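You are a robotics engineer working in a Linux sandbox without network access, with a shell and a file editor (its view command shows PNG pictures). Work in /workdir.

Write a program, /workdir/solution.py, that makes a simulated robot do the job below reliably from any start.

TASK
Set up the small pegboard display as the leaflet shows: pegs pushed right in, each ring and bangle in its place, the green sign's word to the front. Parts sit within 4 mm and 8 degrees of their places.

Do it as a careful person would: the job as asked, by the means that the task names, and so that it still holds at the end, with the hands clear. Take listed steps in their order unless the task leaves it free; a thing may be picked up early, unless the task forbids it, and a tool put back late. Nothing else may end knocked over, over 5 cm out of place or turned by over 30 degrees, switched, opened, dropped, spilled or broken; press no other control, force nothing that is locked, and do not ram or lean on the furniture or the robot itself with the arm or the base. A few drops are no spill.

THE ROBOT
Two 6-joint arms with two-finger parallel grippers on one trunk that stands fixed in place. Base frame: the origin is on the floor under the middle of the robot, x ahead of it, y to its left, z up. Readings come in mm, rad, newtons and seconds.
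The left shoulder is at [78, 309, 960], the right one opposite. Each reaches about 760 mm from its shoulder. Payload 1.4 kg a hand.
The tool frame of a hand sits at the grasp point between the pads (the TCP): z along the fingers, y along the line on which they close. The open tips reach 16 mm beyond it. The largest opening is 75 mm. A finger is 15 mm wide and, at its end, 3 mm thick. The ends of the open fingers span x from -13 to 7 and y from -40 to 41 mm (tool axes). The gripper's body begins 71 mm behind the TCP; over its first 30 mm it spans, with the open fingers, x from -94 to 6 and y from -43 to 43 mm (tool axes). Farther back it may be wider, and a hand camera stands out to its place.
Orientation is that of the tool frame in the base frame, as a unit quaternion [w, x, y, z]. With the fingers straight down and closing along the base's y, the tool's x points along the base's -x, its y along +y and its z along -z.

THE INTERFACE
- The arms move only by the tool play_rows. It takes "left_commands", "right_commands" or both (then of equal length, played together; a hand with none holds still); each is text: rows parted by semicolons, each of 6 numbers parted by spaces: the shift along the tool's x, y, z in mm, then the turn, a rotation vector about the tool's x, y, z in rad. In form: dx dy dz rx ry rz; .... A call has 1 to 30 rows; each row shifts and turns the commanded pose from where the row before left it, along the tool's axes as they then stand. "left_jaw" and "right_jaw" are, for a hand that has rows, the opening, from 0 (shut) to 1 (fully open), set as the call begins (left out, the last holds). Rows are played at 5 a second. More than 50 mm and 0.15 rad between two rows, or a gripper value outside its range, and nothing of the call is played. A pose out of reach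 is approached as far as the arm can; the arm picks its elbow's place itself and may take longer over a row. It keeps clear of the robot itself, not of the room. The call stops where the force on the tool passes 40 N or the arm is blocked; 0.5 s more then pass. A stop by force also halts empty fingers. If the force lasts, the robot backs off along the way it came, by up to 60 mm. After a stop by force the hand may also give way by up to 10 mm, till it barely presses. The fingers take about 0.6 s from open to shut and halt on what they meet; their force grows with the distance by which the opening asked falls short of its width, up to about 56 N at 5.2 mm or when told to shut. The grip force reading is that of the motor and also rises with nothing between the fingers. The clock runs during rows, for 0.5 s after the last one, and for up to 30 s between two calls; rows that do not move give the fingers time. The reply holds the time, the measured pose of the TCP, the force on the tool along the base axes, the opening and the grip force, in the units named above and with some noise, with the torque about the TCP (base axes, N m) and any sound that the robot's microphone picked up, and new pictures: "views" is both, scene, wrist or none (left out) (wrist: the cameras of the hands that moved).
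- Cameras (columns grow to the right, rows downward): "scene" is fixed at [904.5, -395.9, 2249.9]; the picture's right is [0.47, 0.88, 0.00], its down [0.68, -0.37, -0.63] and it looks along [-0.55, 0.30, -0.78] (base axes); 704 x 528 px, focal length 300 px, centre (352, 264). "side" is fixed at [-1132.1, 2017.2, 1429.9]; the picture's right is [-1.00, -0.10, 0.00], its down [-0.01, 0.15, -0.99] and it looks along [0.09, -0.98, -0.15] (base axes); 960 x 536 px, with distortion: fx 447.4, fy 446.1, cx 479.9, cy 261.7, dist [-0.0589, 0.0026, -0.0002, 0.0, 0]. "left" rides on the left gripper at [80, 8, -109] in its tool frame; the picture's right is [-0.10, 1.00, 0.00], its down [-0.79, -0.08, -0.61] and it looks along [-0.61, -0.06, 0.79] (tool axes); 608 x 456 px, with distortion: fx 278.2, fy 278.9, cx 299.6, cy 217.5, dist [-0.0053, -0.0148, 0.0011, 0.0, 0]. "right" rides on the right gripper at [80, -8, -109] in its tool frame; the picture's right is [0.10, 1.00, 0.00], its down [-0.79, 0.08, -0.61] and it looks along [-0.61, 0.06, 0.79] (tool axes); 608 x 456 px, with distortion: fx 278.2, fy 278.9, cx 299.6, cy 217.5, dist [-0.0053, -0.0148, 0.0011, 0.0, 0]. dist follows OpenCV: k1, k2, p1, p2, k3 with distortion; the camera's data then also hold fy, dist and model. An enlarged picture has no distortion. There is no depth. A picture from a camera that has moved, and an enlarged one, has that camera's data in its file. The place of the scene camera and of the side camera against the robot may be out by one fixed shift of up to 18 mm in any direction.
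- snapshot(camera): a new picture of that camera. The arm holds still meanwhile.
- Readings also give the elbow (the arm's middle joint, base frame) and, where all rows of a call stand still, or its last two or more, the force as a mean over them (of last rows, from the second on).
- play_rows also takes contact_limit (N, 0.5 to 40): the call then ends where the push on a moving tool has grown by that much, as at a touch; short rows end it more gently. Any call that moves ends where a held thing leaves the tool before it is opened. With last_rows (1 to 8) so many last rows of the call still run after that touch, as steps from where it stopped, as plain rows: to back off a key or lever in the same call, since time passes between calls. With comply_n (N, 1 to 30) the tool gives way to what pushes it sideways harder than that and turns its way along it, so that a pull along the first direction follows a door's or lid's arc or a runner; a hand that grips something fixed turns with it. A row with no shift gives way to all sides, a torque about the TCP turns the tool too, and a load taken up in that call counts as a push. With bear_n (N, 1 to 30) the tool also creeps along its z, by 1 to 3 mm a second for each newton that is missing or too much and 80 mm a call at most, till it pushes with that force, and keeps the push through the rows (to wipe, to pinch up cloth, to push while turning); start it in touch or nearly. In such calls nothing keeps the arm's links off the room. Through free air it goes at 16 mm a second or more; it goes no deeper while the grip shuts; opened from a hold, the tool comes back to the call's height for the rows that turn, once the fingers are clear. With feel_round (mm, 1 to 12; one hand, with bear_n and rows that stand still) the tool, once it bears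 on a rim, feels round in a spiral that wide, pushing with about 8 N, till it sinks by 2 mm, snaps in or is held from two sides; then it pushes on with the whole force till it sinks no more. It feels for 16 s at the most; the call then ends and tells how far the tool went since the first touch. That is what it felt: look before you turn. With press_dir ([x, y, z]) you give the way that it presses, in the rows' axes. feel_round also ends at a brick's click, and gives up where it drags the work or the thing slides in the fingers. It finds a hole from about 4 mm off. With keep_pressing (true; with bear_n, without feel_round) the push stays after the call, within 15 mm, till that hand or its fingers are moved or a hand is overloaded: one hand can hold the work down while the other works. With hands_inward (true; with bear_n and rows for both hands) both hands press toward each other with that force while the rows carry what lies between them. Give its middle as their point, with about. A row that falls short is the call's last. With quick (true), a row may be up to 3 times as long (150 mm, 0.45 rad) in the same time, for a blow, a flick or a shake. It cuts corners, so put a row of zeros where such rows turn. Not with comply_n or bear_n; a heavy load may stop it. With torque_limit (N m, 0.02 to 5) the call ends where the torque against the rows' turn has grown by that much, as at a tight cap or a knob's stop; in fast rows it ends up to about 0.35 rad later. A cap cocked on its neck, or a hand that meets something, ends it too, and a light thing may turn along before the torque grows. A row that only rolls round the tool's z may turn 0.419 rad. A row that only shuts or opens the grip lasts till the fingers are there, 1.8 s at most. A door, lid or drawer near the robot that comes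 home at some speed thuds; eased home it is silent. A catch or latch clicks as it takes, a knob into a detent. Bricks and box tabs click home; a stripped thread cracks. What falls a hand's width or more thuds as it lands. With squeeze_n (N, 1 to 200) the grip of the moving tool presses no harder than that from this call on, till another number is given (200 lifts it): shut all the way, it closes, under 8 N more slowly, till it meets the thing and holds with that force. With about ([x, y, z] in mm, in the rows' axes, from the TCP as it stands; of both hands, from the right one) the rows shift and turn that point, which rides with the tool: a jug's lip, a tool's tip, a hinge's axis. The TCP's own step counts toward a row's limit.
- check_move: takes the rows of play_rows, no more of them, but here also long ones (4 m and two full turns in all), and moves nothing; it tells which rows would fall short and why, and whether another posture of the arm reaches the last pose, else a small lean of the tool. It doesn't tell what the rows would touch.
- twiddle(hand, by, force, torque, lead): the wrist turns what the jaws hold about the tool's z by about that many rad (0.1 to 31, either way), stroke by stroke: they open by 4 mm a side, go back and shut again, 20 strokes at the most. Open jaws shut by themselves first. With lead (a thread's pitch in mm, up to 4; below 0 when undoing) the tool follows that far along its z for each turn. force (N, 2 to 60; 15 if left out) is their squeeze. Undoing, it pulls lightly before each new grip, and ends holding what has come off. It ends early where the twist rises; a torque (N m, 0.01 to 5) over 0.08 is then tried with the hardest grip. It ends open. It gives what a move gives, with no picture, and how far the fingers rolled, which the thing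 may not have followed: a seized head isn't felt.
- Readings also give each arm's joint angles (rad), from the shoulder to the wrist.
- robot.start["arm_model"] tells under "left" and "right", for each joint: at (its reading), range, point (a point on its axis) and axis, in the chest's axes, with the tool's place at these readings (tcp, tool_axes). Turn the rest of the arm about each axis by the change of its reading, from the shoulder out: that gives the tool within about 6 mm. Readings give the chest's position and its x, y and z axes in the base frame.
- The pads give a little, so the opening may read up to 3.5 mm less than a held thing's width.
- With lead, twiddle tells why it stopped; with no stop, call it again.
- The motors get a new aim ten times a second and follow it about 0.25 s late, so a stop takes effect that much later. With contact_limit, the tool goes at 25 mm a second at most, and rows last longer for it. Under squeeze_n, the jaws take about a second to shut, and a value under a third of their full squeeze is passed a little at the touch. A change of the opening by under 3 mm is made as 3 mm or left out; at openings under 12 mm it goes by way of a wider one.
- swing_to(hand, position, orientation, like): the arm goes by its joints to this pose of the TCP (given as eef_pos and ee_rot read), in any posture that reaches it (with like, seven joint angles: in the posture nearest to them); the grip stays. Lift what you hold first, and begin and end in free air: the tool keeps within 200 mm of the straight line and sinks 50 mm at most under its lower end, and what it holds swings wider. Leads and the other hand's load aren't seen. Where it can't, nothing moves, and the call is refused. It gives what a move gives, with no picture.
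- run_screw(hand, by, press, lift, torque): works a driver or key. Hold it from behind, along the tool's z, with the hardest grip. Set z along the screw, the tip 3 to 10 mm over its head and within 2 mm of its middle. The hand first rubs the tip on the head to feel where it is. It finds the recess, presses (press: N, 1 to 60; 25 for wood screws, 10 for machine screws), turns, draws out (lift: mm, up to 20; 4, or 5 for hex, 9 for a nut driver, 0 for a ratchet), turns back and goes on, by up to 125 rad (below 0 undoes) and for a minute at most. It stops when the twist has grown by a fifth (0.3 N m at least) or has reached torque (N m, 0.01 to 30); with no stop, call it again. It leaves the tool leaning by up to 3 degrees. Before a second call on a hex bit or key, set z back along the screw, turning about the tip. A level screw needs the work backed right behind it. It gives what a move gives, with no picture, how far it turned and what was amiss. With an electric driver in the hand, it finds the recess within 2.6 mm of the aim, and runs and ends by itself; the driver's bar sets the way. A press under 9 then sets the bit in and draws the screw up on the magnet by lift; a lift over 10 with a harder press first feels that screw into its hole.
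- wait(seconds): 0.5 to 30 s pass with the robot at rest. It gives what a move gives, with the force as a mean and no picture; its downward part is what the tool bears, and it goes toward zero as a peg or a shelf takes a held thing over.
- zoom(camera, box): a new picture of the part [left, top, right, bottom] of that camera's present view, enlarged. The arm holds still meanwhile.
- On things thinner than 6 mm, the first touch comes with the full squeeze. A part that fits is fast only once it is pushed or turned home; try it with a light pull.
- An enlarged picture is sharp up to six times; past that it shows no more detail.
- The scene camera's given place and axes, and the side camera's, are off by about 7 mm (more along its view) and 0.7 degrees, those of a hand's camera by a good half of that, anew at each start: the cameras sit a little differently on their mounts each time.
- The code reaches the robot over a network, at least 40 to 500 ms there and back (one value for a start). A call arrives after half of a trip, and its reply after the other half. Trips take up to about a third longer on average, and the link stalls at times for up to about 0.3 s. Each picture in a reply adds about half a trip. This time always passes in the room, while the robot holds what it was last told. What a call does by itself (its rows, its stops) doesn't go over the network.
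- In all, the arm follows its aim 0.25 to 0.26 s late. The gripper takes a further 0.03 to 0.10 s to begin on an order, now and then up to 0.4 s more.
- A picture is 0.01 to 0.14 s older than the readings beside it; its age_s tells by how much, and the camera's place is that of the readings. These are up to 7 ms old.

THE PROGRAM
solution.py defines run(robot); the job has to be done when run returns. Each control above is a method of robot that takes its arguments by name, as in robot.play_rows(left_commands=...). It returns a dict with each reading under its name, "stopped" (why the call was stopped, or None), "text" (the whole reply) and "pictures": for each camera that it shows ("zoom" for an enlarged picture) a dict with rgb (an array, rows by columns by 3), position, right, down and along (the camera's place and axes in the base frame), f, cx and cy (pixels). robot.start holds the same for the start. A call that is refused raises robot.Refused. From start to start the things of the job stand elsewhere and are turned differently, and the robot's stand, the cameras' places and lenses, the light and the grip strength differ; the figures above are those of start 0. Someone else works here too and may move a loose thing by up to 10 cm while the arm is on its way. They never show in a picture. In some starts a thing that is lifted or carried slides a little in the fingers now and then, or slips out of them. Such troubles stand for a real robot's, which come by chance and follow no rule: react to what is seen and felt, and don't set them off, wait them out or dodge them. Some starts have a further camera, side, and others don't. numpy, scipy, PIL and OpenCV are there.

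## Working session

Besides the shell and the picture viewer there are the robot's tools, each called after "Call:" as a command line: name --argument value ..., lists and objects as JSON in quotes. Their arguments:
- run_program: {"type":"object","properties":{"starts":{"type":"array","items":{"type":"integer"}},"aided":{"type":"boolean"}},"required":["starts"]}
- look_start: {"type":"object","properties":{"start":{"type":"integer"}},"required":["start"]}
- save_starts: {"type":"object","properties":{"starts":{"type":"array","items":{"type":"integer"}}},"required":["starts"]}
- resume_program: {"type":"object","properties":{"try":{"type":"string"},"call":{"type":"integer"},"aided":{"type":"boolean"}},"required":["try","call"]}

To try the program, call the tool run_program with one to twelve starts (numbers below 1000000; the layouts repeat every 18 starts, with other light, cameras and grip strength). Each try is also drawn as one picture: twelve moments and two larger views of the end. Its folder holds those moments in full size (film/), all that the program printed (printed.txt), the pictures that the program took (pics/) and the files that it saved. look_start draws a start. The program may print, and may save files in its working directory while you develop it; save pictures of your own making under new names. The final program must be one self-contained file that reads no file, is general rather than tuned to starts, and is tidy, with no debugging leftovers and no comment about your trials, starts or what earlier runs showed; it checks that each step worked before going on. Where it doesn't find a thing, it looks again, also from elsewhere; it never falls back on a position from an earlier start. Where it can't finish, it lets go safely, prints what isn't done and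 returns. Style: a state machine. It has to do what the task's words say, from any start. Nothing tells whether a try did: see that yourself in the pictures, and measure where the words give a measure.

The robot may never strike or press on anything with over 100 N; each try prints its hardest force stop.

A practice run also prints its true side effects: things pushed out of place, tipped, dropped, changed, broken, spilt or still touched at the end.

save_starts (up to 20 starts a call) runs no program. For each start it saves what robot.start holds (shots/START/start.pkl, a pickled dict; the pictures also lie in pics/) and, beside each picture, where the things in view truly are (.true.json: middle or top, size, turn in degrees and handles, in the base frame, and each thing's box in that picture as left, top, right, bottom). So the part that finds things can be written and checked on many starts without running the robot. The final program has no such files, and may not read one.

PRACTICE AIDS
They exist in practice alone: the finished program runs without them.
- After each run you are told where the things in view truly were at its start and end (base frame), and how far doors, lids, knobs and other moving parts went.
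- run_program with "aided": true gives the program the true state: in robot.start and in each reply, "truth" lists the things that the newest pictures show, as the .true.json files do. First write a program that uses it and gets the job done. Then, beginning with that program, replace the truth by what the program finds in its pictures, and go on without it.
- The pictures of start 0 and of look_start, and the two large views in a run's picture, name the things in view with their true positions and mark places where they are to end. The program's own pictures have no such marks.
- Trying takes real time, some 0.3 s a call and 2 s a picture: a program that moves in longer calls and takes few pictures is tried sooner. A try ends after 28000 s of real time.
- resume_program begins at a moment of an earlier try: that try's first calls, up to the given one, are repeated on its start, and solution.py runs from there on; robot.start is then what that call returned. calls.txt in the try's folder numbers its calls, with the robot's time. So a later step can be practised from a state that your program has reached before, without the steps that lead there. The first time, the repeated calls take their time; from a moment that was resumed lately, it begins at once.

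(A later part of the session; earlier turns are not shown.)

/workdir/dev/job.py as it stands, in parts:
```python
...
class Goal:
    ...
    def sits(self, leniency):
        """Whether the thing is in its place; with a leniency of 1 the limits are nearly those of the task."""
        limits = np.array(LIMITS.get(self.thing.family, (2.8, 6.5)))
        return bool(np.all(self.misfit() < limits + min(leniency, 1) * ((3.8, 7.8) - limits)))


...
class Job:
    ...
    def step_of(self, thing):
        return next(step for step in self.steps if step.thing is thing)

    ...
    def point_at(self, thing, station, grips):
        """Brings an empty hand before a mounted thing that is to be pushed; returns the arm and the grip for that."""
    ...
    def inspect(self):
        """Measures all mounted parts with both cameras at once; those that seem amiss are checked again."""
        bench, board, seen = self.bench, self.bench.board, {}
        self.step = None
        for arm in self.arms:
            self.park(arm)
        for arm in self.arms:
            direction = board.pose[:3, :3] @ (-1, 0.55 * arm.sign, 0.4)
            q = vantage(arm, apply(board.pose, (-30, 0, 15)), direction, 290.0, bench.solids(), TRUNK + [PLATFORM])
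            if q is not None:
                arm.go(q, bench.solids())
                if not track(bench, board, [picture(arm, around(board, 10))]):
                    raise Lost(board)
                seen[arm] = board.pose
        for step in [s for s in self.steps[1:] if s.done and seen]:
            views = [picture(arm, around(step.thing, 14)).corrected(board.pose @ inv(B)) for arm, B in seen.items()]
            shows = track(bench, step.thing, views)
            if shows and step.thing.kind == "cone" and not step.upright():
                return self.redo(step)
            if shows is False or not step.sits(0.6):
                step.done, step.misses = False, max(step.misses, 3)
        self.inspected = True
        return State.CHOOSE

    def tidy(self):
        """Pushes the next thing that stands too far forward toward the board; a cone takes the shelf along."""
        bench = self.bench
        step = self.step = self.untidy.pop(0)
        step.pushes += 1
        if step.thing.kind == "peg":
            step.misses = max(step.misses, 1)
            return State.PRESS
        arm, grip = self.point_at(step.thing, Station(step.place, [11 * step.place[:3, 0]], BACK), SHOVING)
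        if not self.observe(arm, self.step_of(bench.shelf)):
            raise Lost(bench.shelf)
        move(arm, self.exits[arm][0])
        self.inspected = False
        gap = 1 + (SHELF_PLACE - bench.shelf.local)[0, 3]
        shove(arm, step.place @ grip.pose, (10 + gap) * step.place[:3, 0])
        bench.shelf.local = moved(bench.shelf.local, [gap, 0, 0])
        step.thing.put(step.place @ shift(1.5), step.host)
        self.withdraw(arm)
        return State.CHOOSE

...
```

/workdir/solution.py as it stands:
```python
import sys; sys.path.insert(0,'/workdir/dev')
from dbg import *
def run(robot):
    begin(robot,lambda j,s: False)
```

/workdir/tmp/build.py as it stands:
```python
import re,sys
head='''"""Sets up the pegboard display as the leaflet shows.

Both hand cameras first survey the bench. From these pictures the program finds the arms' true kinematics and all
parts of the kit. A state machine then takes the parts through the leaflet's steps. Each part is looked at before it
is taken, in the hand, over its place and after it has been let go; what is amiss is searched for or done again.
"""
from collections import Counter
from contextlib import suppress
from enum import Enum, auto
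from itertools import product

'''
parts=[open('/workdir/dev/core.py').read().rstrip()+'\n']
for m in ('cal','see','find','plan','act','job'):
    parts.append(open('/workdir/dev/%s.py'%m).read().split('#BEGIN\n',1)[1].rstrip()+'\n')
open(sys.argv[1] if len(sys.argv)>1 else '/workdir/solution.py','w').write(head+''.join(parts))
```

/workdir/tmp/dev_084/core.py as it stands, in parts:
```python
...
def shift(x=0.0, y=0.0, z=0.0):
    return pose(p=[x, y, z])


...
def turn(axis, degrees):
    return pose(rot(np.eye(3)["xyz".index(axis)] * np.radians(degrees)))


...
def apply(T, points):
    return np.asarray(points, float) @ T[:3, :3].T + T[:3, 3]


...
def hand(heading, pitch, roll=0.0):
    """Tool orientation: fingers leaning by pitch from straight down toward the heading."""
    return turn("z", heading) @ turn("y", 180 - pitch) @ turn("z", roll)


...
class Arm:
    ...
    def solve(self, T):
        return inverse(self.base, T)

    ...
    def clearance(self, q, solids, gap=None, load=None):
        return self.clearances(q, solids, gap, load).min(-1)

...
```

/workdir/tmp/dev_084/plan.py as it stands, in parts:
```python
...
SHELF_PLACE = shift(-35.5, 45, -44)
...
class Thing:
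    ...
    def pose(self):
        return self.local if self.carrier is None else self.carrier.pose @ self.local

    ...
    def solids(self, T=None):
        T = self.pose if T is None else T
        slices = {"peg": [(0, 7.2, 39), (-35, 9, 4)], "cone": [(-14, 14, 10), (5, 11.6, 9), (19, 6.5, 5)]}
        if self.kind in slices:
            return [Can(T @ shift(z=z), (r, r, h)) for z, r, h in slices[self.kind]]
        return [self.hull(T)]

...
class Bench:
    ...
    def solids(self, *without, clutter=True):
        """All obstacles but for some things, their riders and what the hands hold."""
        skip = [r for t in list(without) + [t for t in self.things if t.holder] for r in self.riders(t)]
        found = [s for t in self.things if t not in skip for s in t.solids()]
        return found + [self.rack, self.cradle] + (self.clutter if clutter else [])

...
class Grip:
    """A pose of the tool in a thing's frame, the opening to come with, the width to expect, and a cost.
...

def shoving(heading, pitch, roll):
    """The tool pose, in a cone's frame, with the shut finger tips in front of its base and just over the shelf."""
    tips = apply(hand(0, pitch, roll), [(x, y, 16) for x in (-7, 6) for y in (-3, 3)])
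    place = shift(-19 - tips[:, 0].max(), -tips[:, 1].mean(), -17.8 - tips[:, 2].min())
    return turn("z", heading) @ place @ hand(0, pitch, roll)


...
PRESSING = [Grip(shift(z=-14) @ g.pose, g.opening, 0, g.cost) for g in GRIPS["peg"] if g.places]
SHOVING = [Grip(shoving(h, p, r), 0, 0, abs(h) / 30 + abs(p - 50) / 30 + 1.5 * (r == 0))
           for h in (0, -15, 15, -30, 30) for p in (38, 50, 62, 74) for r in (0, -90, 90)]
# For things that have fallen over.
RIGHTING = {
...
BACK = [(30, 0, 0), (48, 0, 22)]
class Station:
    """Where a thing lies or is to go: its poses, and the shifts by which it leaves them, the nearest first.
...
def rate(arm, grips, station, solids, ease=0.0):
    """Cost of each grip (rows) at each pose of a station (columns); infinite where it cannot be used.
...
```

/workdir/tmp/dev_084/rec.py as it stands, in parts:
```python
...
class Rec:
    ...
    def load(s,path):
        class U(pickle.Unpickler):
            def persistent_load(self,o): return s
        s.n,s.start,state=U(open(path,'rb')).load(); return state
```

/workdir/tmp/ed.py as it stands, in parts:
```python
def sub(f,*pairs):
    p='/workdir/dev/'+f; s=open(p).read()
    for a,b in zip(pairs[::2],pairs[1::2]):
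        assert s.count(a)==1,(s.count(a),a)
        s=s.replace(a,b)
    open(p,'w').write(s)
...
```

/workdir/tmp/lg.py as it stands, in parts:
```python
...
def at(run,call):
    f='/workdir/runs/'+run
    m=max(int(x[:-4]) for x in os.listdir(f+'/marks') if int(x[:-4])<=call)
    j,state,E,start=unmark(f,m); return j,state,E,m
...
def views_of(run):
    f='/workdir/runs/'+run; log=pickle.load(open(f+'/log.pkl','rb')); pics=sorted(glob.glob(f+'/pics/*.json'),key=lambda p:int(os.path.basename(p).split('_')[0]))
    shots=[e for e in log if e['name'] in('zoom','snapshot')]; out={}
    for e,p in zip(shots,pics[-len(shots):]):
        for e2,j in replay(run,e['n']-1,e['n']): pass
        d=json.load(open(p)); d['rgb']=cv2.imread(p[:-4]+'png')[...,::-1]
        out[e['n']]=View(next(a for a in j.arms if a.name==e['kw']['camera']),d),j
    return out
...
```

```bash
cd /workdir/runs; grep -n -B8 -A10 "^\[459\]   !" 084_start262/log.txt | cut -c1-170; echo; grep -n -B8 -A8 "^\[208\]   !" 084_start251/log.txt | cut -c1-170; cat ../tmp/mont.py; ls 084_start222/film
```

```text
158-[441]   sight foot   sup 1.00/1.00 n 195 d [ 0.4  1.8 -1.3] [ 0.1  0.  -1.1] 
159-[441]   foot [ 659.44  -87.53 -157.52] goal [ 548.   -226.47  -32.  ]
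160-[441] PREPARE board 986s
161-[441] SLIDE board 986s
162-[445]   sight foot   sup 0.99/0.99 n 150 d [-1.   1.   0.6] [-0.1  0.1  0.3] 
163-[448]   sight foot   sup 0.99/0.99 n 167 d [-0.9 -0.1 -0.1] [0.1 0.  0.1] 
164-[450]   settle 1.05 in 1
165-[452]   grip right 18.9
166:[459]   ! right stopped in row 12 (right hand): the held thing left the tool; the commanded pose is now the measured one stopped in row 12 (right hand): the held thin
167-[464]   sight foot  FAILED sup 0.24/0.28 n 150 d [-3.7 -3.3 -0.1] [-0.  -0.   1.6] 
168-[464]   sight foot   sup 0.77/0.98 n 117 d [ 10.7 -19.8  -0.7] [-0.1  0.   1.7] 
169-[464]   foot [ 668.93 -108.86  -84.67] goal [ 548.   -226.47  -32.  ]
170-[464] PREPARE board 1016s
171-[464] PICK cone 1028s
172-[469]   sight cone   sup 0.95/0.89 n 110 d [0.7 0.6 0.1] [ 0.  0. -0.] 
173-[472]   sight cone   sup 0.99/0.98 n 113 d [-0.2 -0.  -0.2] [-0.1 -0.   0.1] 
174-[475]   settle 0.31 in 2
175-[476]   grip right 27.0
176-[478]   by right 6

53-[183]   sight foot   sup 0.86/0.99 n 239 d [ 0.4  1.1 -0.8] [ 0.1 -0.  -0.2] 
54-[183]   sight board held  sup 0.90/0.91 n 447 d [-2.5  1.3  0.5] [-0.4  0.1  0.4] 
55-[186]   sight foot   sup 0.90/0.98 n 241 d [ 0.5  0.2 -0.2] [ 0.1 -0.1  0. ] 
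56-[186]   sight board held  sup 0.74/0.93 n 474 d [-0.1 -0.5 -0.2] [0.1 0.1 0. ] 
57-[188]   settle 1.26 in 2
58-[190]   sight foot   sup 0.71/0.99 n 239 d [0.3 0.  0. ] [ 0.2 -0.2 -0. ] 
59-[190]   sight board held  sup 0.79/0.91 n 496 d [ 0.1 -0.1  0.3] [ 0.4 -0.1 -0.1] 
60-[196]   settle 0.65 in 5
61:[208]   ! left stopped in row 18 (left hand): the arm was blocked; the commanded pose is now the measured one stopped in row 18 (left hand): the arm was blocked; the c
62-[210]   sight foot   sup 0.90/0.99 n 183 d [-2.6  3.9 -0.7] [0.5 0.3 0.6] 
63-[210]   sight board held  sup 0.78/0.90 n 436 d [ 6.9 -0.9  1.3] [-0.4  0.9 -0.1] 
64-[214] CHECK board 725s
65-[216]   sight foot   sup 0.92/0.99 n 184 d [ 0.5  0.3 -0.3] [0.1 0.1 0.2] 
66-[216]   sight board   sup 0.79/0.95 n 435 d [-1.9 -0.4  1.5] [-0.1 -0.2 -0.3] 
67-[216]   misfit 1.1 mm 0.5 deg [-0.53 -0.8   0.48]
68-[216] CHOOSE board 727s
69-[216] PICK peg 727s
import sys,cv2,numpy as np
def mont(files,out,cols=3,scale=1.0):
    ims=[cv2.imread(f) for f in files]
    h=max(i.shape[0] for i in ims); w=max(i.shape[1] for i in ims)
    rows=(len(ims)+cols-1)//cols
    M=np.zeros((rows*h,cols*w,3),np.uint8)
    for k,i in enumerate(ims):
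        i=i.copy()
        cv2.putText(i,files[k][-28:],(4,14),0,0.45,(0,255,255),1)
        M[k//cols*h:k//cols*h+i.shape[0],k%cols*w:k%cols*w+i.shape[1]]=i
    if scale!=1: M=cv2.resize(M,None,fx=scale,fy=scale,interpolation=cv2.INTER_AREA if scale<1 else cv2.INTER_CUBIC)
    cv2.imwrite(out,M)
if __name__=='__main__':
    mont(sys.argv[4:],sys.argv[1],int(sys.argv[2]),float(sys.argv[3]))
00_0s.png
01_48s.png
02_98s.png
03_223s.png
04_357s.png
05_557s.png
06_812s.png
07_1002s.png
08_1238s.png
09_1616s.png
10_1993s.png
11_2381s.png
```

View /workdir/runs/084_start239/film.png

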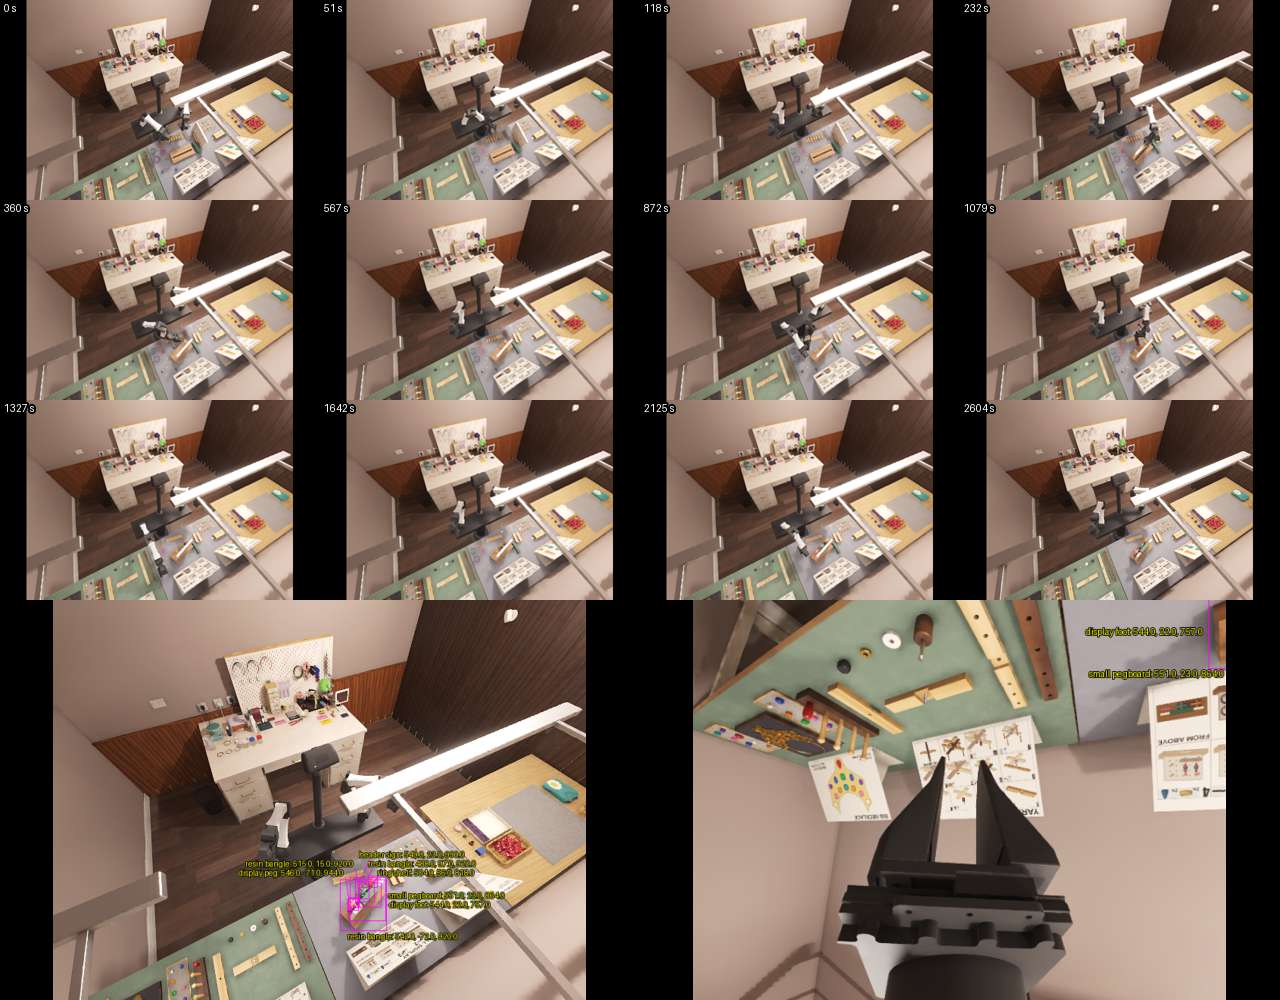

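```bash
cd /workdir/tmp && cat > fm.py <<'EOF'
"montage of the last wide picture of the display in each run of a batch"
import sys,glob,json,os,cv2,numpy as np
ims=[]
for d in sorted(glob.glob('/workdir/runs/%s_*'%sys.argv[1])):
    ps=sorted([p for p in glob.glob(d+'/pics/*.json')],key=lambda p:int(os.path.basename(p).split('_')[0]))[-45:]
    # the board's pictures of the last inspection have the smallest focal length
    fs=[json.load(open(p))['f'] for p in ps]; k=max(i for i,f in enumerate(fs) if f<=min(fs)*1.25)
    im=cv2.imread(ps[k][:-4]+'png'); j=json.load(open(ps[k]))
    a=np.degrees(np.arctan2(j['right'][2],-j['down'][2])); h,w=im.shape[:2]
    im=cv2.warpAffine(im,cv2.getRotationMatrix2D((w/2,h/2),a,1),(w,h))
    im=cv2.resize(im,(480,360),interpolation=cv2.INTER_AREA); cv2.putText(im,d[-3:],(4,18),0,.6,(0,255,255),2); ims.append(im)
ims+=[0*ims[0]]*(-len(ims)%4)
cv2.imwrite('a.png',np.vstack([np.hstack(ims[k:k+4]) for k in range(0,len(ims),4)]))
EOF
python fm.py 084
```

```text
(no output)
```

View /workdir/tmp/a.png

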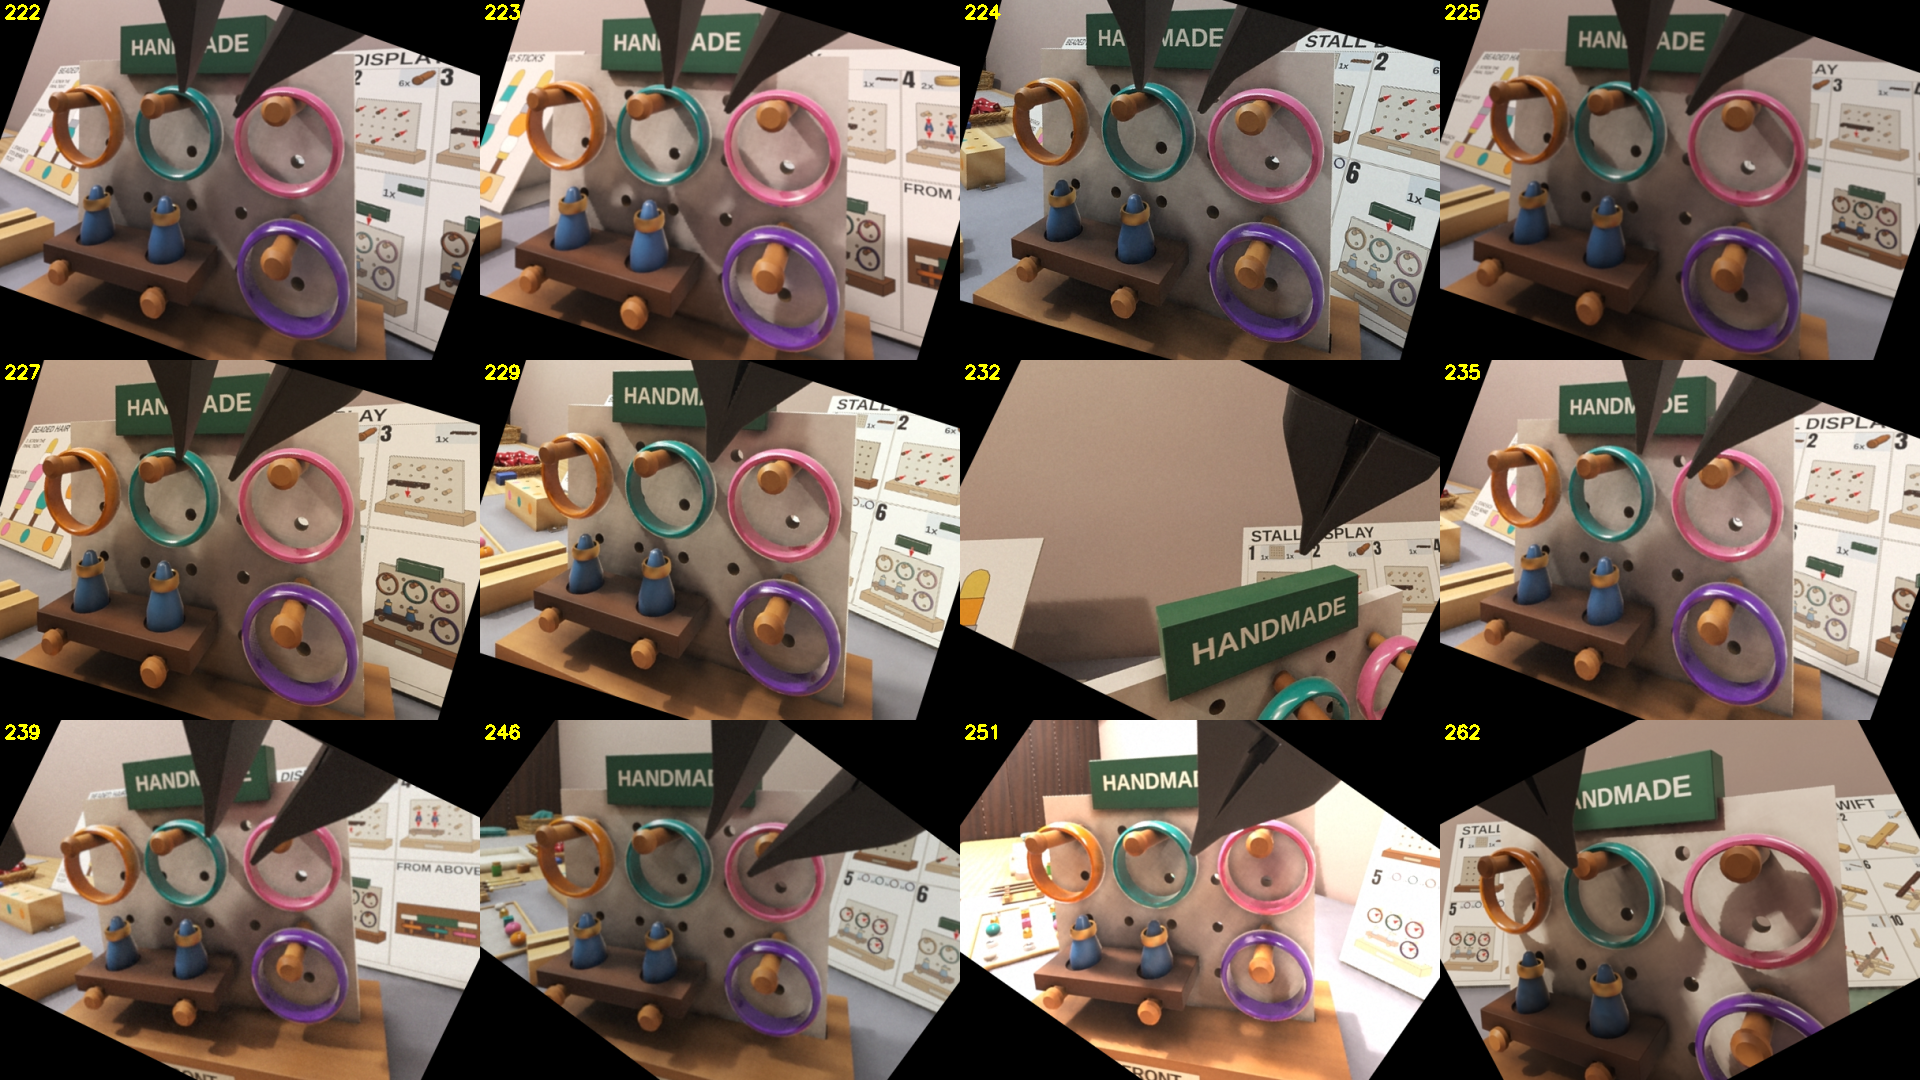

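```bash
cd /workdir/tmp && grep -n "SHOVING" ../dev/*.py *.py | grep -v "^e1\|dev_" | cut -c1-140; cat > e1.py <<'EOF'
from ed import *
sub('plan.py','''def shoving(heading, pitch, roll):
    """The tool pose, in a cone's frame, with the shut finger tips in front of its base and just over the shelf."""
    tips = apply(hand(0, pitch, roll), [(x, y, 16) for x in (-7, 6) for y in (-3, 3)])
    place = shift(-19 - tips[:, 0].max(), -tips[:, 1].mean(), -17.8 - tips[:, 2].min())
    return turn("z", heading) @ place @ hand(0, pitch, roll)
''','''def shoving(best):
    """Poses, in a cone's frame, with the shut finger tips in front of its base and just over the shelf.

    They cost the more the farther their heading is from the best one (degrees)."""
    grips = []
    for heading, pitch, roll in product((0, -12, 12, -24, 24), (38, 50, 62, 74), (0, -90, 90)):
        tips = apply(hand(0, pitch, roll), [(x, y, 16) for x in (-7, 6) for y in (-3, 3)])
        place = shift(-19 - tips[:, 0].max(), -tips[:, 1].mean(), -17.8 - tips[:, 2].min())
        cost = abs(heading - best) / 15 + abs(pitch - 50) / 30 + 1.5 * (roll == 0)
        grips.append(Grip(turn("z", heading) @ place @ hand(0, pitch, roll), 0, 0, cost))
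    return grips
''','''SHOVING = [Grip(shoving(h, p, r), 0, 0, abs(h) / 30 + abs(p - 50) / 30 + 1.5 * (r == 0))
           for h in (0, -15, 15, -30, 30) for p in (38, 50, 62, 74) for r in (0, -90, 90)]
''','')
sub('job.py','''        arm, grip = self.point_at(step.thing, Station(step.place, [11 * step.place[:3, 0]], BACK), SHOVING)
''','''        # Finger tips that come at a slant also steer a cone back that stands to one side.
        aside = (inv(bench.board.pose @ SHELF_PLACE @ step.local) @ step.thing.pose)[1, 3]
        arm, grip = self.point_at(step.thing, Station(step.place, [11 * step.place[:3, 0]], BACK), shoving(-16 * aside))
''','''            if shows is False or not step.sits(0.6):
                step.done, step.misses = False, max(step.misses, 3)
''','''            # A bangle is easily hung again; the other parts are left alone as long as they will do.
            misses = max(step.misses, 1 if step.thing.family == "bangle" else 3)
            if shows is False or not step.sits(misses / 5):
                step.done, step.misses = False, misses
''')
EOF
python e1.py; cat > t401.py <<'EOF'
"which shove is chosen at the recorded TIDY states"
from lg import *
np.set_printoptions(precision=1,suppress=True,linewidth=200)
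for run in sys.argv[1:]:
    f='/workdir/runs/'+run; lines=open(f+'/log.txt').read().split('\n')
    ns=[int(l[1:l.index(']')]) for l in lines if '] TIDY' in l]; out=[]
    for n in ns:
        j,_,_,_=at(run,n); b=j.bench
        cones=[s for s in j.steps if s.thing.kind=='cone' and not s.pushes]
        if not cones or not j.step_of(b.sign).done: continue
        step=cones[0]; aside=(inv(b.board.pose@SHELF_PLACE@step.local)@step.thing.pose)[1,3]
        g=shoving(-16*aside); st=Station(step.place,[11*step.place[:3,0]],BACK)
        c=np.array([rate(a,g,st,b.solids(step.thing),.7) for a in j.arms]); s,w,_=np.unravel_index(c.argmin(),c.shape); T=g[w].pose
        q=j.arms[s].solve(step.place@T)
        out.append('%.1f->%s h%.0f p%.0f %s c%.1f q2 %.2f free %.1f'%(aside,'lr'[s],np.degrees(np.arctan2(T[1,2],T[0,2])),np.degrees(np.arccos(-T[2,2])),'R' if abs(T[2,1])>.3 else '0',c.min()-g[w].cost,q[2],j.arms[s].clearance(q,b.solids(step.thing),0)))
    print(run[-3:],' ; '.join(out))
EOF
export OMP_NUM_THREADS=1; python t401.py $(cd ../runs; ls -d 084_* 083_* | grep -v "228\|256") 2>&1 | cut -c1-200
```

```text
../dev/job.py:683:        arm, grip = self.point_at(step.thing, Station(step.place, [11 * step.place[:3, 0]], BACK), SHOVING)
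../dev/plan.py:245:SHOVING = [Grip(shoving(h, p, r), 0, 0, abs(h) / 30 + abs(p - 50) / 30 + 1.5 * (r == 0))
built.py:1559:SHOVING = [Grip(shoving(h, p, r), 0, 0, abs(h) / 30 + abs(p - 50) / 30 + 1.5 * (r == 0))
built.py:3155:        arm, grip = self.point_at(step.thing, Station(step.place, [11 * step.place[:3, 0]], BACK), SHOVING)
sh.py:12:        c=np.array([rate(a,SHOVING,Station(step.place,[11*step.place[:3,0]],BACK),j.bench.solids(step.thing),0.7)[:,0] for a in j.a
solution_083.py:1559:SHOVING = [Grip(shoving(h, p, r), 0, 0, abs(h) / 30 + abs(p - 50) / 30 + 1.5 * (r == 0))
solution_083.py:3170:        arm, grip = self.point_at(step.thing, Station(step.place, [11 * step.place[:3, 0]], BACK), SHOVING)
217 0.1->l h0 p50 R c1.5 q2 2.22 free 1.8 ; -0.8->l h12 p50 R c1.5 q2 1.60 free 1.8
218 1.4->l h-24 p50 R c1.6 q2 2.39 free 1.8 ; 0.1->l h0 p50 R c1.5 q2 2.00 free 1.8 ; 0.2->l h0 p50 R c1.5 q2 1.60 free 1.8
219 -1.7->l h24 p50 R c1.7 q2 1.15 free 1.8 ; -1.3->r h24 p50 R c1.8 q2 1.31 free 1.8
221 -0.5->l h12 p50 R c1.5 q2 1.58 free 1.8 ; -0.5->r h12 p50 R c1.6 q2 2.03 free 1.8
230 0.5->l h-12 p50 R c1.5 q2 2.17 free 1.8 ; 0.7->r h-12 p50 R c1.5 q2 1.53 free 1.8
231 -2.4->l h24 p50 R c1.5 q2 1.28 free 1.8 ; -2.9->r h24 p50 R c1.7 q2 2.19 free 1.8
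233 1.7->l h-24 p50 R c1.5 q2 1.52 free 1.8 ; -0.1->r h0 p50 R c1.6 q2 1.99 free 1.8 ; 0.2->r h0 p50 R c1.6 q2 1.85 free 1.8
234 -2.4->r h24 p50 R c1.6 q2 1.79 free 1.8 ; -0.6->r h12 p50 R c1.6 q2 1.92 free 1.8
238 0.3->l h0 p50 R c1.5 q2 1.89 free 1.8 ; 0.3->l h0 p50 R c1.5 q2 1.88 free 1.8 ; 0.3->l h0 p50 R c1.5 q2 1.88 free 1.8 ; 0.3->l h0 p50 R c1.5 q2 1.88 free 1.8 ; 0.3->l h0 p50 R c1.5 q2 1.44 free 1.
244 1.9->l h-24 p50 R c1.7 q2 1.26 free 1.8 ; 2.5->r h-24 p50 R c1.7 q2 1.18 free 1.8
222 -1.8->l h24 p50 R c1.4 q2 1.69 free 1.8 ; -0.3->l h0 p50 R c1.5 q2 1.85 free 1.8
223 -1.4->r h24 p50 R c1.6 q2 2.17 free 1.8 ; -1.9->r h24 p50 R c1.6 q2 2.37 free 1.8
224 0.8->l h-12 p50 R c1.5 q2 2.23 free 1.8 ; -1.5->r h24 p50 R c1.7 q2 1.94 free 1.8
225 -1.6->r h24 p50 R c1.6 q2 2.23 free 1.8 ; -0.9->l h12 p50 R c1.5 q2 1.61 free 1.8 ; -1.4->r h24 p50 R c1.6 q2 2.42 free 1.8
227 -0.6->l h12 p50 R c1.5 q2 1.79 free 1.8 ; -1.0->l h12 p50 R c1.5 q2 1.79 free 1.8 ; -1.0->l h12 p50 R c1.5 q2 1.78 free 1.8 ; -1.0->l h12 p50 R c1.5 q2 1.78 free 1.8 ; 0.3->l h0 p50 R c1.5 q2 1.67
229 0.9->l h-12 p50 R c1.5 q2 2.30 free 1.8 ; 1.3->l h-24 p50 R c1.6 q2 2.47 free 1.8 ; 1.3->l h-24 p50 R c1.6 q2 2.48 free 1.8 ; 1.3->l h-24 p50 R c1.6 q2 2.47 free 1.8 ; 1.3->l h-24 p50 R c1.6 q2 2.
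232 1.3->l h-24 p50 R c1.6 q2 2.19 free 1.8 ; 0.2->l h0 p50 R c1.5 q2 1.35 free 1.8
235 -0.8->l h12 p50 R c1.5 q2 1.97 free 1.8 ; -1.5->r h24 p50 R c1.6 q2 2.05 free 1.8
239 1.7->l h-24 p50 R c1.6 q2 2.24 free 1.8 ; -0.4->l h0 p50 R c1.5 q2 1.45 free 1.8
246 0.6->l h-12 p50 R c1.5 q2 2.10 free 1.8 ; -0.5->r h12 p50 R c1.6 q2 1.92 free 1.8
251 -3.1->r h24 p50 R c1.5 q2 1.71 free 1.8 ; -2.5->r h12 p50 R c1.5 q2 1.72 free 1.8
262 -1.5->r h24 p50 R c1.5 q2 1.88 free 1.8 ; -1.5->r h24 p50 R c1.6 q2 2.20 free 1.8
```

```bash
cd /workdir && python tmp/build.py && python tmp/lint.py solution.py; wc -l solution.py; sed -n 1,60p solution.py; grep -n -i "run 0\|start [0-9]\|trial\|debug\|TODO\|earlier\|open(\|pickle\|layout\|truth\|aided" solution.py; awk 'length>120' solution.py | wc -l
```

```text
unused local edges {'eye'}
unused attrs []
3309 lines; >130: []
>120: 0
undefined set()
3308 solution.py
"""Sets up the pegboard display as the leaflet shows.

Both hand cameras first survey the bench. From these pictures the program finds the arms' true kinematics and all
parts of the kit. A state machine then takes the parts through the leaflet's steps. Each part is looked at before it
is taken, in the hand, over its place and after it has been let go; what is amiss is searched for or done again.
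"""
from collections import Counter
from contextlib import suppress
from enum import Enum, auto
from itertools import product

import cv2
import numpy as np
from scipy.optimize import least_squares
from scipy.spatial.transform import Rotation

TABLE = 740.0
UP = np.array([0.0, 0.0, 1.0])
CORNERS = np.array([(x, y, z) for x in (-1, 1) for y in (-1, 1) for z in (-1, 1)], float)


# ---------------------------------------------------------------- geometry

def pose(R=None, p=None):
    T = np.eye(4)
    if R is not None:
        T[:3, :3] = R
    if p is not None:
        T[:3, 3] = p
    return T


def shift(x=0.0, y=0.0, z=0.0):
    return pose(p=[x, y, z])


def rot(vector):
    return cv2.Rodrigues(np.asarray(vector, float))[0]


def log(R):
    return Rotation.from_matrix(R).as_rotvec()


def turn(axis, degrees):
    return pose(rot(np.eye(3)["xyz".index(axis)] * np.radians(degrees)))


def inv(T):
    return np.linalg.inv(T)


def apply(T, points):
    return np.asarray(points, float) @ T[:3, :3].T + T[:3, 3]


def moved(T, by):
    """The pose T shifted along the base axes."""
    return pose(p=by) @ T

1968:    earlier = bench.things[:bench.things.index(thing)]
1969:    mounted = [(t, T) for F in feet for t, T in [(bench.foot, F)] + display(bench, F) if t in earlier]
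1970:    return [s for t, T in mounted for s in t.solids(T)] + bench.solids(thing, *earlier, *gone)
2093:        # The next trials go elsewhere, the more so the worse this one is.
0
```

```bash
cd /workdir && sed -n 420,805p dev/plan.py
```

```text
def meeting(giver, first, second, thing, solids):
    """How the other hand best takes a thing by the second grip: cost, the giver's posture, the thing's like."""
    taker, best = giver.other, (np.inf, None, None)
    mine, theirs = hand_balls(first.opening), hand_balls(second.opening)
    postures = upright_postures(giver, first, range(-160, 161, 40)) if thing.kind == "board" else giver.postures
    tools = forward(giver.base, postures)
    for like in thing.likes()[::2 if thing.kind == "peg" else 1]:
        rel = inv(first.pose) @ like @ second.pose
        moments = [(first.width, second.opening, rel @ shift(z=-d)) for d in (0, 12, 25, 55)]
        moments += [(first.opening, second.width, shift(z=d) @ rel) for d in (0, 12, 25, 55)]
        apart = min(hands_gap(*moment) for moment in moments)
        if apart < 2.5:
            continue
        stops = np.array([tools @ rel, tools @ rel @ shift(z=-55)])
        q = taker.solve(stops)
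        room = np.minimum(taker.room(q).min(0), giver.room(giver.solve(tools @ shift(z=-55))))
        cost = 0.15 / np.maximum(room, 1e-3) + 8 / apart + (tools[:, 2, 3] - 860 + np.abs(tools[:, 0, 3] - 380)) / 300
        order = np.argsort(cost)[:150]
        order = order[(room[order] > 0.1) & (cost[order] < best[0])]
        if not len(order):
            continue
        load = thing.balls(inv(first.pose))
        free = np.minimum(giver.clearance(postures[order], solids, first.opening, load),
                          taker.clearance(q[:, order], solids, second.opening, load[:0]).min(0))
        a, r = arm_balls(giver.base, postures[order], mine)
        b, s = arm_balls(taker.base, q[0, order], theirs)
        n = len(LINKS)
        free = np.minimum(free, np.minimum(ball_gap(a[:, :n], r[:n], b, s), ball_gap(a, r, b[:, :n], s[:n])) - 15)
        if np.any(free > 22):
            k = order[np.argmax(free > 22)]
            best = (cost[k], postures[k], like)
    return best


# ---------------------------------------------------------------- planning a transfer

class Transfer:
    """Ways to bring a thing to a station: directly, from hand to hand, or by setting it down in between.

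    The solids are those of the moment; later are those that will be there when it goes on from a rest."""

    def __init__(self, bench, arms, thing, goal, later=None, ease=0.0, final=True):
        self.bench, self.arms, self.thing, self.goal, self.ease, self.final = bench, arms, thing, goal, ease, final
        self.solids = bench.solids(thing)
        self.later = self.solids if later is None else later
        self.known = {}

    def placing(self, arm, grips):
        fit = [[g.places or self.goal.on_bench] for g in grips]
        grips = [g.shut() if self.final else g for g in grips]
        return np.where(fit, rate(arm, grips, self.goal, self.later, self.ease), np.inf)

    def handing(self, arm, grip):
        """The best handover to a grip that places the thing: cost, the giver's posture, the taker's grip, its like."""
        seconds = [g for g in GRIPS[self.thing.family] if (self.thing.righting if g.picks else self.final)]
        if arm not in self.known:
            self.known[arm] = self.placing(arm.other, seconds).min(1) + self.wear(arm.other, seconds) if seconds else []
        costs, best = self.known[arm], (np.inf, None, None, None)
        for k in np.argsort(costs):
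            if costs[k] + 1.5 < best[0]:
                cost, posture, like = meeting(arm, grip, seconds[k], self.thing, self.later)
                if cost + costs[k] < best[0]:
                    best = (cost + costs[k], posture, seconds[k], like)
        return best

    def wear(self, arm, grips):
        """Grips that have been tried on the thing give way to others."""
        return np.array([0.5 * self.thing.tried[arm, grip] for grip in grips])

    def onward(self, arm, grips, spent):
        """Cost of finishing from each grip without setting the thing down; hopeless ones are left out."""
        costs = self.placing(arm, grips).min(1)
        for k in np.argsort(spent):
            if np.isinf(costs[k]) and spent[k] + 3 < np.min(spent + costs):
                costs[k] = self.handing(arm, grips[k])[0] + 1
        return costs

    def going_on(self, poses, solids):
        """For each of some poses on the bench: the cost of taking the thing up there, and that of also mounting it."""
        stations, grips = [lying(self.thing, T) for T in poses], picking(self.bench, self.thing)
        station = Station([s.poses for s in stations], stations[0].way, stations[0].hovers)
        picks = [rate(arm, grips, station, solids).reshape(len(grips), len(poses), -1).min(2) for arm in self.arms]
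        whole = [costs + self.onward(arm, grips, costs.min(1))[:, None] for arm, costs in zip(self.arms, picks)]
        return np.min(picks, (0, 1)), np.min(whole, (0, 1))

    def by_rest(self, keep_out=None):
        """The transfer to a free place on the bench; each place has the cost of going on from there.

        A place from which it cannot go on, or at which it cannot stay, may still bring it nearer to a good one.
        Places at which it has been before give way to others."""
        thing, foot = self.thing, self.bench.foot.pose
        spots = free_spots(thing, self.solids + self.later + (keep_out or []), foot)
        if not spots:
            raise Trouble("there is no free place for the %s" % thing.kind)

        def distances(poses, places):
            return np.linalg.norm(np.array(poses)[:, None, :3, 3] - np.reshape(places, (-1, 3)), axis=2)

        def staleness(poses):
            return 3.0 * np.sum(distances(poses, thing.visited) < 35, 1)

        def detour(poses, costs):
            return 7 + staleness(poses) + np.min(costs + distances(poses, np.array(spots)[:, :3, 3]) / 60, 1)

        def transfer(poses, costs):
            stations = [resting(thing, T) for T in poses]
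            costs = np.repeat(costs, len(stations[0].poses))
            rests = Station([s.poses for s in stations], stations[0].way, costs=costs)
            return Transfer(self.bench, self.arms, thing, rests, ease=self.ease, final=False)

        picks, costs = self.going_on(spots, self.later)
        costs = np.minimum(costs + staleness(spots), picks + detour(spots, np.minimum(costs + staleness(spots), 25)))
        if keep_out and any(t is not thing and inside(t, keep_out) for t in self.bench.all(thing.family)):
            # Another of its family has to go aside as well and needs room beside it.
            farthest = distances(spots, np.array(spots)[np.isfinite(picks), :3, 3]).max(1, initial=0)
            costs += np.clip(2 * thing.shape.half.max() + 40 - farthest, 0, 30) / 3
        if keep_out:
            passing = free_spots(thing, self.solids, foot)
            picks, relays = transfer(spots, costs).going_on(passing, self.solids)
            relays = np.minimum(relays + 4 + staleness(passing), picks + 9 + detour(passing, costs))
            spots, costs = spots + passing, np.r_[costs, relays]
        return transfer(spots, costs)

    def least_cost(self):
        """The cost of mounting the thing from the best of all free places on the bench."""
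        spots = free_spots(self.thing, self.later, self.bench.foot.pose)
        return self.going_on(spots, self.later)[1].min() if spots else np.inf

    def can_take(self):
        start, grips = source(self.bench, self.thing)
        return any(np.isfinite(rate(arm, grips, start, self.solids, self.ease).min()) for arm in self.arms)

    def pick(self):
        """The best first grip: cost, arm, grip and the number of the thing's pose."""
        (start, grips), best = source(self.bench, self.thing), (np.inf, None, None, None)
        tools = start.poses[None] @ np.array([g.pose for g in grips])[:, None]
        alike = [0.45, 0.45, 0.45, 20]
        misses = sum(np.all(np.abs(tools - T)[..., :3, :] < alike, (-1, -2)) for T in self.thing.missed)
        for arm in self.arms:
            picks = rate(arm, grips, start, self.solids, self.ease) + 4 * misses
            spent = picks.min(1) + self.wear(arm, grips)
            if np.isinf(spent.min()) or any(t.holder is arm for t in self.bench.things):
                continue
            costs = spent + self.onward(arm, grips, spent)
            k = int(np.argmin(costs))
            if costs[k] < best[0]:
                best = (costs[k], arm, grips[k], int(picks[k].argmin()))
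        return best


def inside(thing, solids):
    balls = thing.balls()
    return least_distance(balls[:, :3], balls[:, 3], solids) < 0


def free_spots(thing, solids, foot):
    """Poses on the free mat, spread over the part of the bench that the arms reach."""
    way, height = (LYING, 9.0) if thing.kind == "peg" else (FLAT, KINDS[thing.kind][2][0][1])
    yaws = {"sign": (90, 65, 115, 0, 180), "shelf": (90, 45, 135, 0), "peg": (0,)}.get(thing.kind, (0,))
    grid = ground(230, 720, -460, 480, 14.0, TABLE + height).reshape(-1, 3)
    spots = []
    for yaw in yaws:
        balls = thing.balls(turn("z", yaw) @ way)
        free = least_distance(grid[:, None] + balls[:, :3], balls[:, 3], solids)
        ahead = Box(foot @ shift(x=-160), (110, 130, 100)).distance(grid) < 0
        far = np.linalg.norm(grid - thing.pose[:3, 3], axis=1) / 500
        cost = np.where(free > 9, 40 / np.maximum(free, 1) + ahead + far, np.inf)
        spacing = min(41, np.sqrt(1.3 * np.isfinite(cost).sum() * len(yaws)) + 1)
        for _ in range(100 // len(yaws)):
            k = int(np.argmin(cost))
            if np.isinf(cost[k]):
                break
            spots.append(moved(turn("z", yaw) @ way, grid[k]))
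            cost[np.linalg.norm(grid - grid[k], axis=1) < spacing] = np.inf
    return sorted(spots, key=lambda T: T[1, 3])


# ---------------------------------------------------------------- where the foot has to stand

RIM = np.array([(x, y, 0) for x in np.linspace(-62.5, 62.5, 9) for y in np.linspace(-150, 150, 21)
                if abs(x) > 62 or abs(y) > 149])
# The cost of moving a thing aside, and the cost of taking it up from which on it counts as shut in.
BOTHER, SHUT_IN = {"sign": 2.5, "shelf": 2.0, "peg": 5.0}, 3.5


def spot_of(T):
    return np.array([T[0, 3], T[1, 3], yaw_of(T)])


def standing(spots):
    """Poses of the foot at spots (x, y, yaw in degrees)."""
    x, y, a = np.moveaxis(np.asarray(spots, float), -1, 0)
    c, s, o = np.cos(np.radians(a)), np.sin(np.radians(a)), 0 * a
    entries = [c, -s, o, x, s, c, o, y, o, o, o + 1, o + TABLE + 17, o, o, o, o + 1]
    return np.stack(entries, -1).reshape(a.shape + (4, 4))


def spot_gap(a, b):
    return np.r_[b[:2] - a[:2], (b[2] - a[2] + 180) % 360 - 180]


def sweep(a, b):
    """Spots on the straight way from a to b, both included."""
    way = spot_gap(a, b)
    return a + np.linspace(0, way, int(max(np.linalg.norm(way[:2]) / 8, abs(way[2]) / 3)) + 2)


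def drifted(F):
    """Where the foot may get to while the board is worked into its slot."""
    return F @ shift(-11, 8 * side_of(F)) @ turn("z", 1.5 * side_of(F))


def display(bench, F):
    """The things in the leaflet's order, each with its place when the foot stands at F."""
    B = F @ SEAT
    return ([(bench.board, B)] + [(peg, B @ peg_place(hole)) for peg, hole in zip(bench.all("peg"), PEG_HOLES)]
            + [(bench.shelf, B @ SHELF_PLACE)]
            + [(cone, B @ SHELF_PLACE @ T) for cone, T in zip(bench.all("cone"), RECESSES)]
            + [(ring, B @ SHELF_PLACE @ T @ RING_PLACE) for ring, T in zip(bench.all("ring"), RECESSES)]
            + [(t, B @ bangle_place(t.kind)) for t in bench.all("bangle")] + [(bench.sign, B @ SIGN_PLACE)])


def board_grips(bench, arm):
    """The grips by which an arm has the board, or can lift it from its rack, or else can take it over."""
    if bench.board.holder is arm:
        return [bench.board.held_by()]
    costs = rate(arm, GRIPS["board"], lying(bench.board), []).min(1)
    lifting = [g for g, cost in zip(GRIPS["board"], costs) if g.picks and np.isfinite(cost)]
    return lifting if lifting and not bench.board.holder else [g for g in GRIPS["board"] if not g.picks]


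def later(bench, feet, thing, gone=()):
    """The solids that will be there when a thing's turn comes, for some poses that the foot may then have."""
    earlier = bench.things[:bench.things.index(thing)]
    mounted = [(t, T) for F in feet for t, T in [(bench.foot, F)] + display(bench, F) if t in earlier]
    return [s for t, T in mounted for s in t.solids(T)] + bench.solids(thing, *earlier, *gone)


def taking(bench, arms, F, thing, gone=()):
    """Cost of taking a thing up when its turn comes, if the board is put into the foot at F."""
    solids = later(bench, [F, drifted(F)], thing, gone)
    return min(rate(arm, source(bench, thing)[1], lying(thing), solids).min() for arm in arms)


def awkwardness(bench, arms, F, gone=()):
    """Cost of building the display with the foot at F: for the parts that are hard to mount and those it shuts in."""
    total, loose = 0.0, bench.things[2:]
    hard = [bench.board, bench.shelf, *bench.all("cone"), *bench.all("ring"), bench.all("bangle")[-1], bench.sign]
    for thing in hard[::-1]:
        grips, users, feet = [g.shut() for g in GRIPS[thing.family] if g.places], arms, [F, drifted(F)]
        if thing is bench.board:
            users, feet = [arm for arm in arms if arm.sign == side_of(F)], [F]
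            grips = board_grips(bench, users[0])
        costs = []
        for S in feet:
            station = destination(thing, dict(display(bench, S))[thing], S @ SEAT)
            solids = later(bench, [S], thing, loose)
            costs.append(min(rate(arm, grips, station, solids).min() for arm in users))
        cost = min(max(costs), 8 if thing.kind == "ring" else np.inf)
        total += cost * {"board": 1.0, "sign": 1.0, "ring": 0.25}.get(thing.kind, 0.6)
        if np.isinf(total):
            return total
    for thing in loose:
        if thing not in gone and Box(F, FOOT.half).distance(thing.pose[:3, 3]) < 130:
            shut_in = np.clip((taking(bench, arms, F, thing, gone) - 1.5) / (SHUT_IN - 1.5), 0, 1)
            total += BOTHER.get(thing.kind, 1.2) * shut_in
    return total


def reach_costs(bench, lead, spots):
    """For many spots of the foot: how near sign, board, cone and shelf are to the limits of the arms' reach."""
    total, F = np.zeros(len(spots)), standing(spots[0])
    for thing, T, grips, users in (
            (bench.sign, SIGN_PLACE, GRIPS["sign"], [lead]), (bench.board, FLAT, board_grips(bench, lead), [lead]),
            (bench.all("cone")[0], SHELF_PLACE @ RECESSES[lead.sign > 0], GRIPS["cone"][:2], [lead]),
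            (bench.shelf, SHELF_PLACE, GRIPS["shelf"], [lead, lead.other])):
        station, left = destination(thing, F @ SEAT @ T, F @ SEAT), np.isfinite(total)
        grips = [g for g in grips if g.places]
        tools = station.poses[None] @ np.array([g.pose for g in grips])[:, None]
        stops = (standing(spots[left]) @ inv(F))[:, None, None, None] @ station.stops(tools)[[0, 1, -2, -1]]
        costs = []
        for arm in users:
            q = arm.solve(stops)
            room = slack(q - arm.offset).min(1) - 0.04
            cost = 0.12 / np.abs(room) + stretch(q[:, 0]) + station.costs + np.array([[g.cost] for g in grips])
            costs.append(np.where(room > 0, cost, np.inf).min((1, 2), initial=np.inf))
        total[left] += np.min(costs, 0)
    return total


def in_the_way(bench, gaps, margin, gone=()):
    """Cost of clearing each of many ways of the foot, and which ways each thing blocks.

    gaps tells the distances of the ways from a list of solids."""
    fixed = gaps([bench.rack, bench.cradle] + bench.clutter[:1] + bench.board.solids())
    cost = np.where(fixed > margin - 4, 6 / np.maximum(fixed, 1), np.inf)
    blockers = {}
    for thing in bench.things[2:]:
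        if thing not in gone:
            gap = gaps(thing.solids())
            blockers[thing] = gap < margin
            cost += np.where(gap < margin, BOTHER.get(thing.kind, 1.2), 0.3 * (gap < 20))
    return cost, blockers


def rim_gaps(ways):
    """Gives the least distances from some solids that the foot has on each of some ways of spots."""
    T = standing(ways)
    points = (RIM @ np.swapaxes(T[..., :3, :3], -1, -2) + T[..., None, :3, 3] - 11 * UP).reshape(len(ways), -1, 3)
    return lambda solids: least_distance(points, np.zeros(points.shape[1]), solids)


def slide_gaps(start, goals):
    return rim_gaps(start + (goals - start)[:, None] * np.linspace(0.15, 1, 7)[:, None])


def turning_place(bench, here):
    """The best spot for turning the foot round, and the things that are in the way of that."""
    spots = np.array([(x, y, here[2]) for x in np.arange(500, 680, 6.0) for y in here[1] + np.arange(-150, 151, 10.0)])
    middles, slides = standing(spots)[:, None, :3, 3] - 11 * UP, slide_gaps(here, spots)

    def gaps(solids):
        return np.minimum(slides(solids), np.min([s.distance(middles)[:, 0] for s in solids], 0) - np.hypot(62.5, 150))

    cost, blockers = in_the_way(bench, gaps, 12)
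    cost += np.linalg.norm(spots[:, :2] - here[:2], axis=1) / 150 + np.abs(spots[:, 0] - 560) / 60
    k = int(np.argmin(cost))
    if np.isinf(cost[k]):
        raise Trouble("there is no room to turn the foot round")
    return spots[k], [t for t in blockers if blockers[t][k]]


def foot_plan(bench, lead, reluctance):
    """The spots through which to slide the foot so that an arm can take the lead in building the display.

    There are none if sliding gains less than the reluctance; where no place will do, the result is None."""
    arms, start = [lead, lead.other], spot_of(bench.foot.pose)
    corners, gone = [], []
    if abs(start[2]) > 75:
        centre, gone = turning_place(bench, start)
        start = np.r_[centre[:2], 24.0 * lead.sign]
        corners = [centre, start]
    yaws = [a for a in lead.sign * np.arange(-4, 45, 4.0) if side_of(turn("z", a)) == lead.sign]
    goals = np.array(list(product(np.arange(476, 680, 8.0), start[1] + np.arange(-135, 136, 15.0), yaws)))
    reach = np.concatenate([reach_costs(bench, lead, part) for part in np.array_split(goals, 20)])
    if np.isinf(reach).all():
        return None
    goals, reach = goals[np.isfinite(reach)], reach[np.isfinite(reach)]
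    cost, blockers = in_the_way(bench, slide_gaps(start, goals), 10, gone)
    cost += np.linalg.norm((goals - start) / [150, 150, 60], axis=1)
    best, promise = (np.inf if corners else awkwardness(bench, arms, bench.foot.pose) - reluctance, []), cost + reach
    for _ in range(45):
        if np.isinf(promise.min(initial=np.inf)):
            break
        k = int(np.argmin(promise))
        moved_off = gone + [t for t in blockers if blockers[t][k]]
        total = cost[k] + awkwardness(bench, arms, standing(goals[k]), moved_off)
        best = min(best, (total, corners + [goals[k]]), key=lambda b: b[0])
        # The next trials go elsewhere, the more so the worse this one is.
        nearness = np.exp(-np.sum(((goals - goals[k]) / [14, 28, 6]) ** 2, 1))
        promise += nearness * (0.3 + (min(total - best[0], 3) if np.isfinite(total) else 3))
        promise[k] = np.inf
    return best[1] if np.isfinite(best[0]) else None


def stroke(bench, arms, way):
    """The arm and grip that slide the foot farthest along a way of spots, and how many of the spots that takes."""
    solids, grips, feet = bench.solids(bench.foot), GRIPS["foot"], standing(way)
    best = (np.inf, None, None, 0)
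    for arm in [a for a in arms if not any(t.holder is a for t in bench.things)]:
        starts = rate(arm, grips, Station(feet[0], [0 * UP]), solids)[:, 0]
        for grip, cost in zip(grips, starts):
            if np.isinf(cost):
                continue
            tools = feet @ grip.pose
            q = arm.solve(np.array([tools, shift(z=26) @ tools, shift(z=58) @ tools]))
            room = arm.room(q).min(0)
            good = (room > 0.04) & (arm.clearance(q, solids, grip.opening).min(0) > 4)
            good[1:] &= np.abs(np.diff(q[0], axis=0)).max(1) < 0.25
            n = int(np.argmin(np.r_[good, False]))
            if n > 1:
                cost += 0.08 / room[:n].min() + (2 + 5 * (1 - n / len(way))) * (n < len(way))
                best = min(best, (cost, arm, grip, n), key=lambda b: b[0])
    return best[1:]
```

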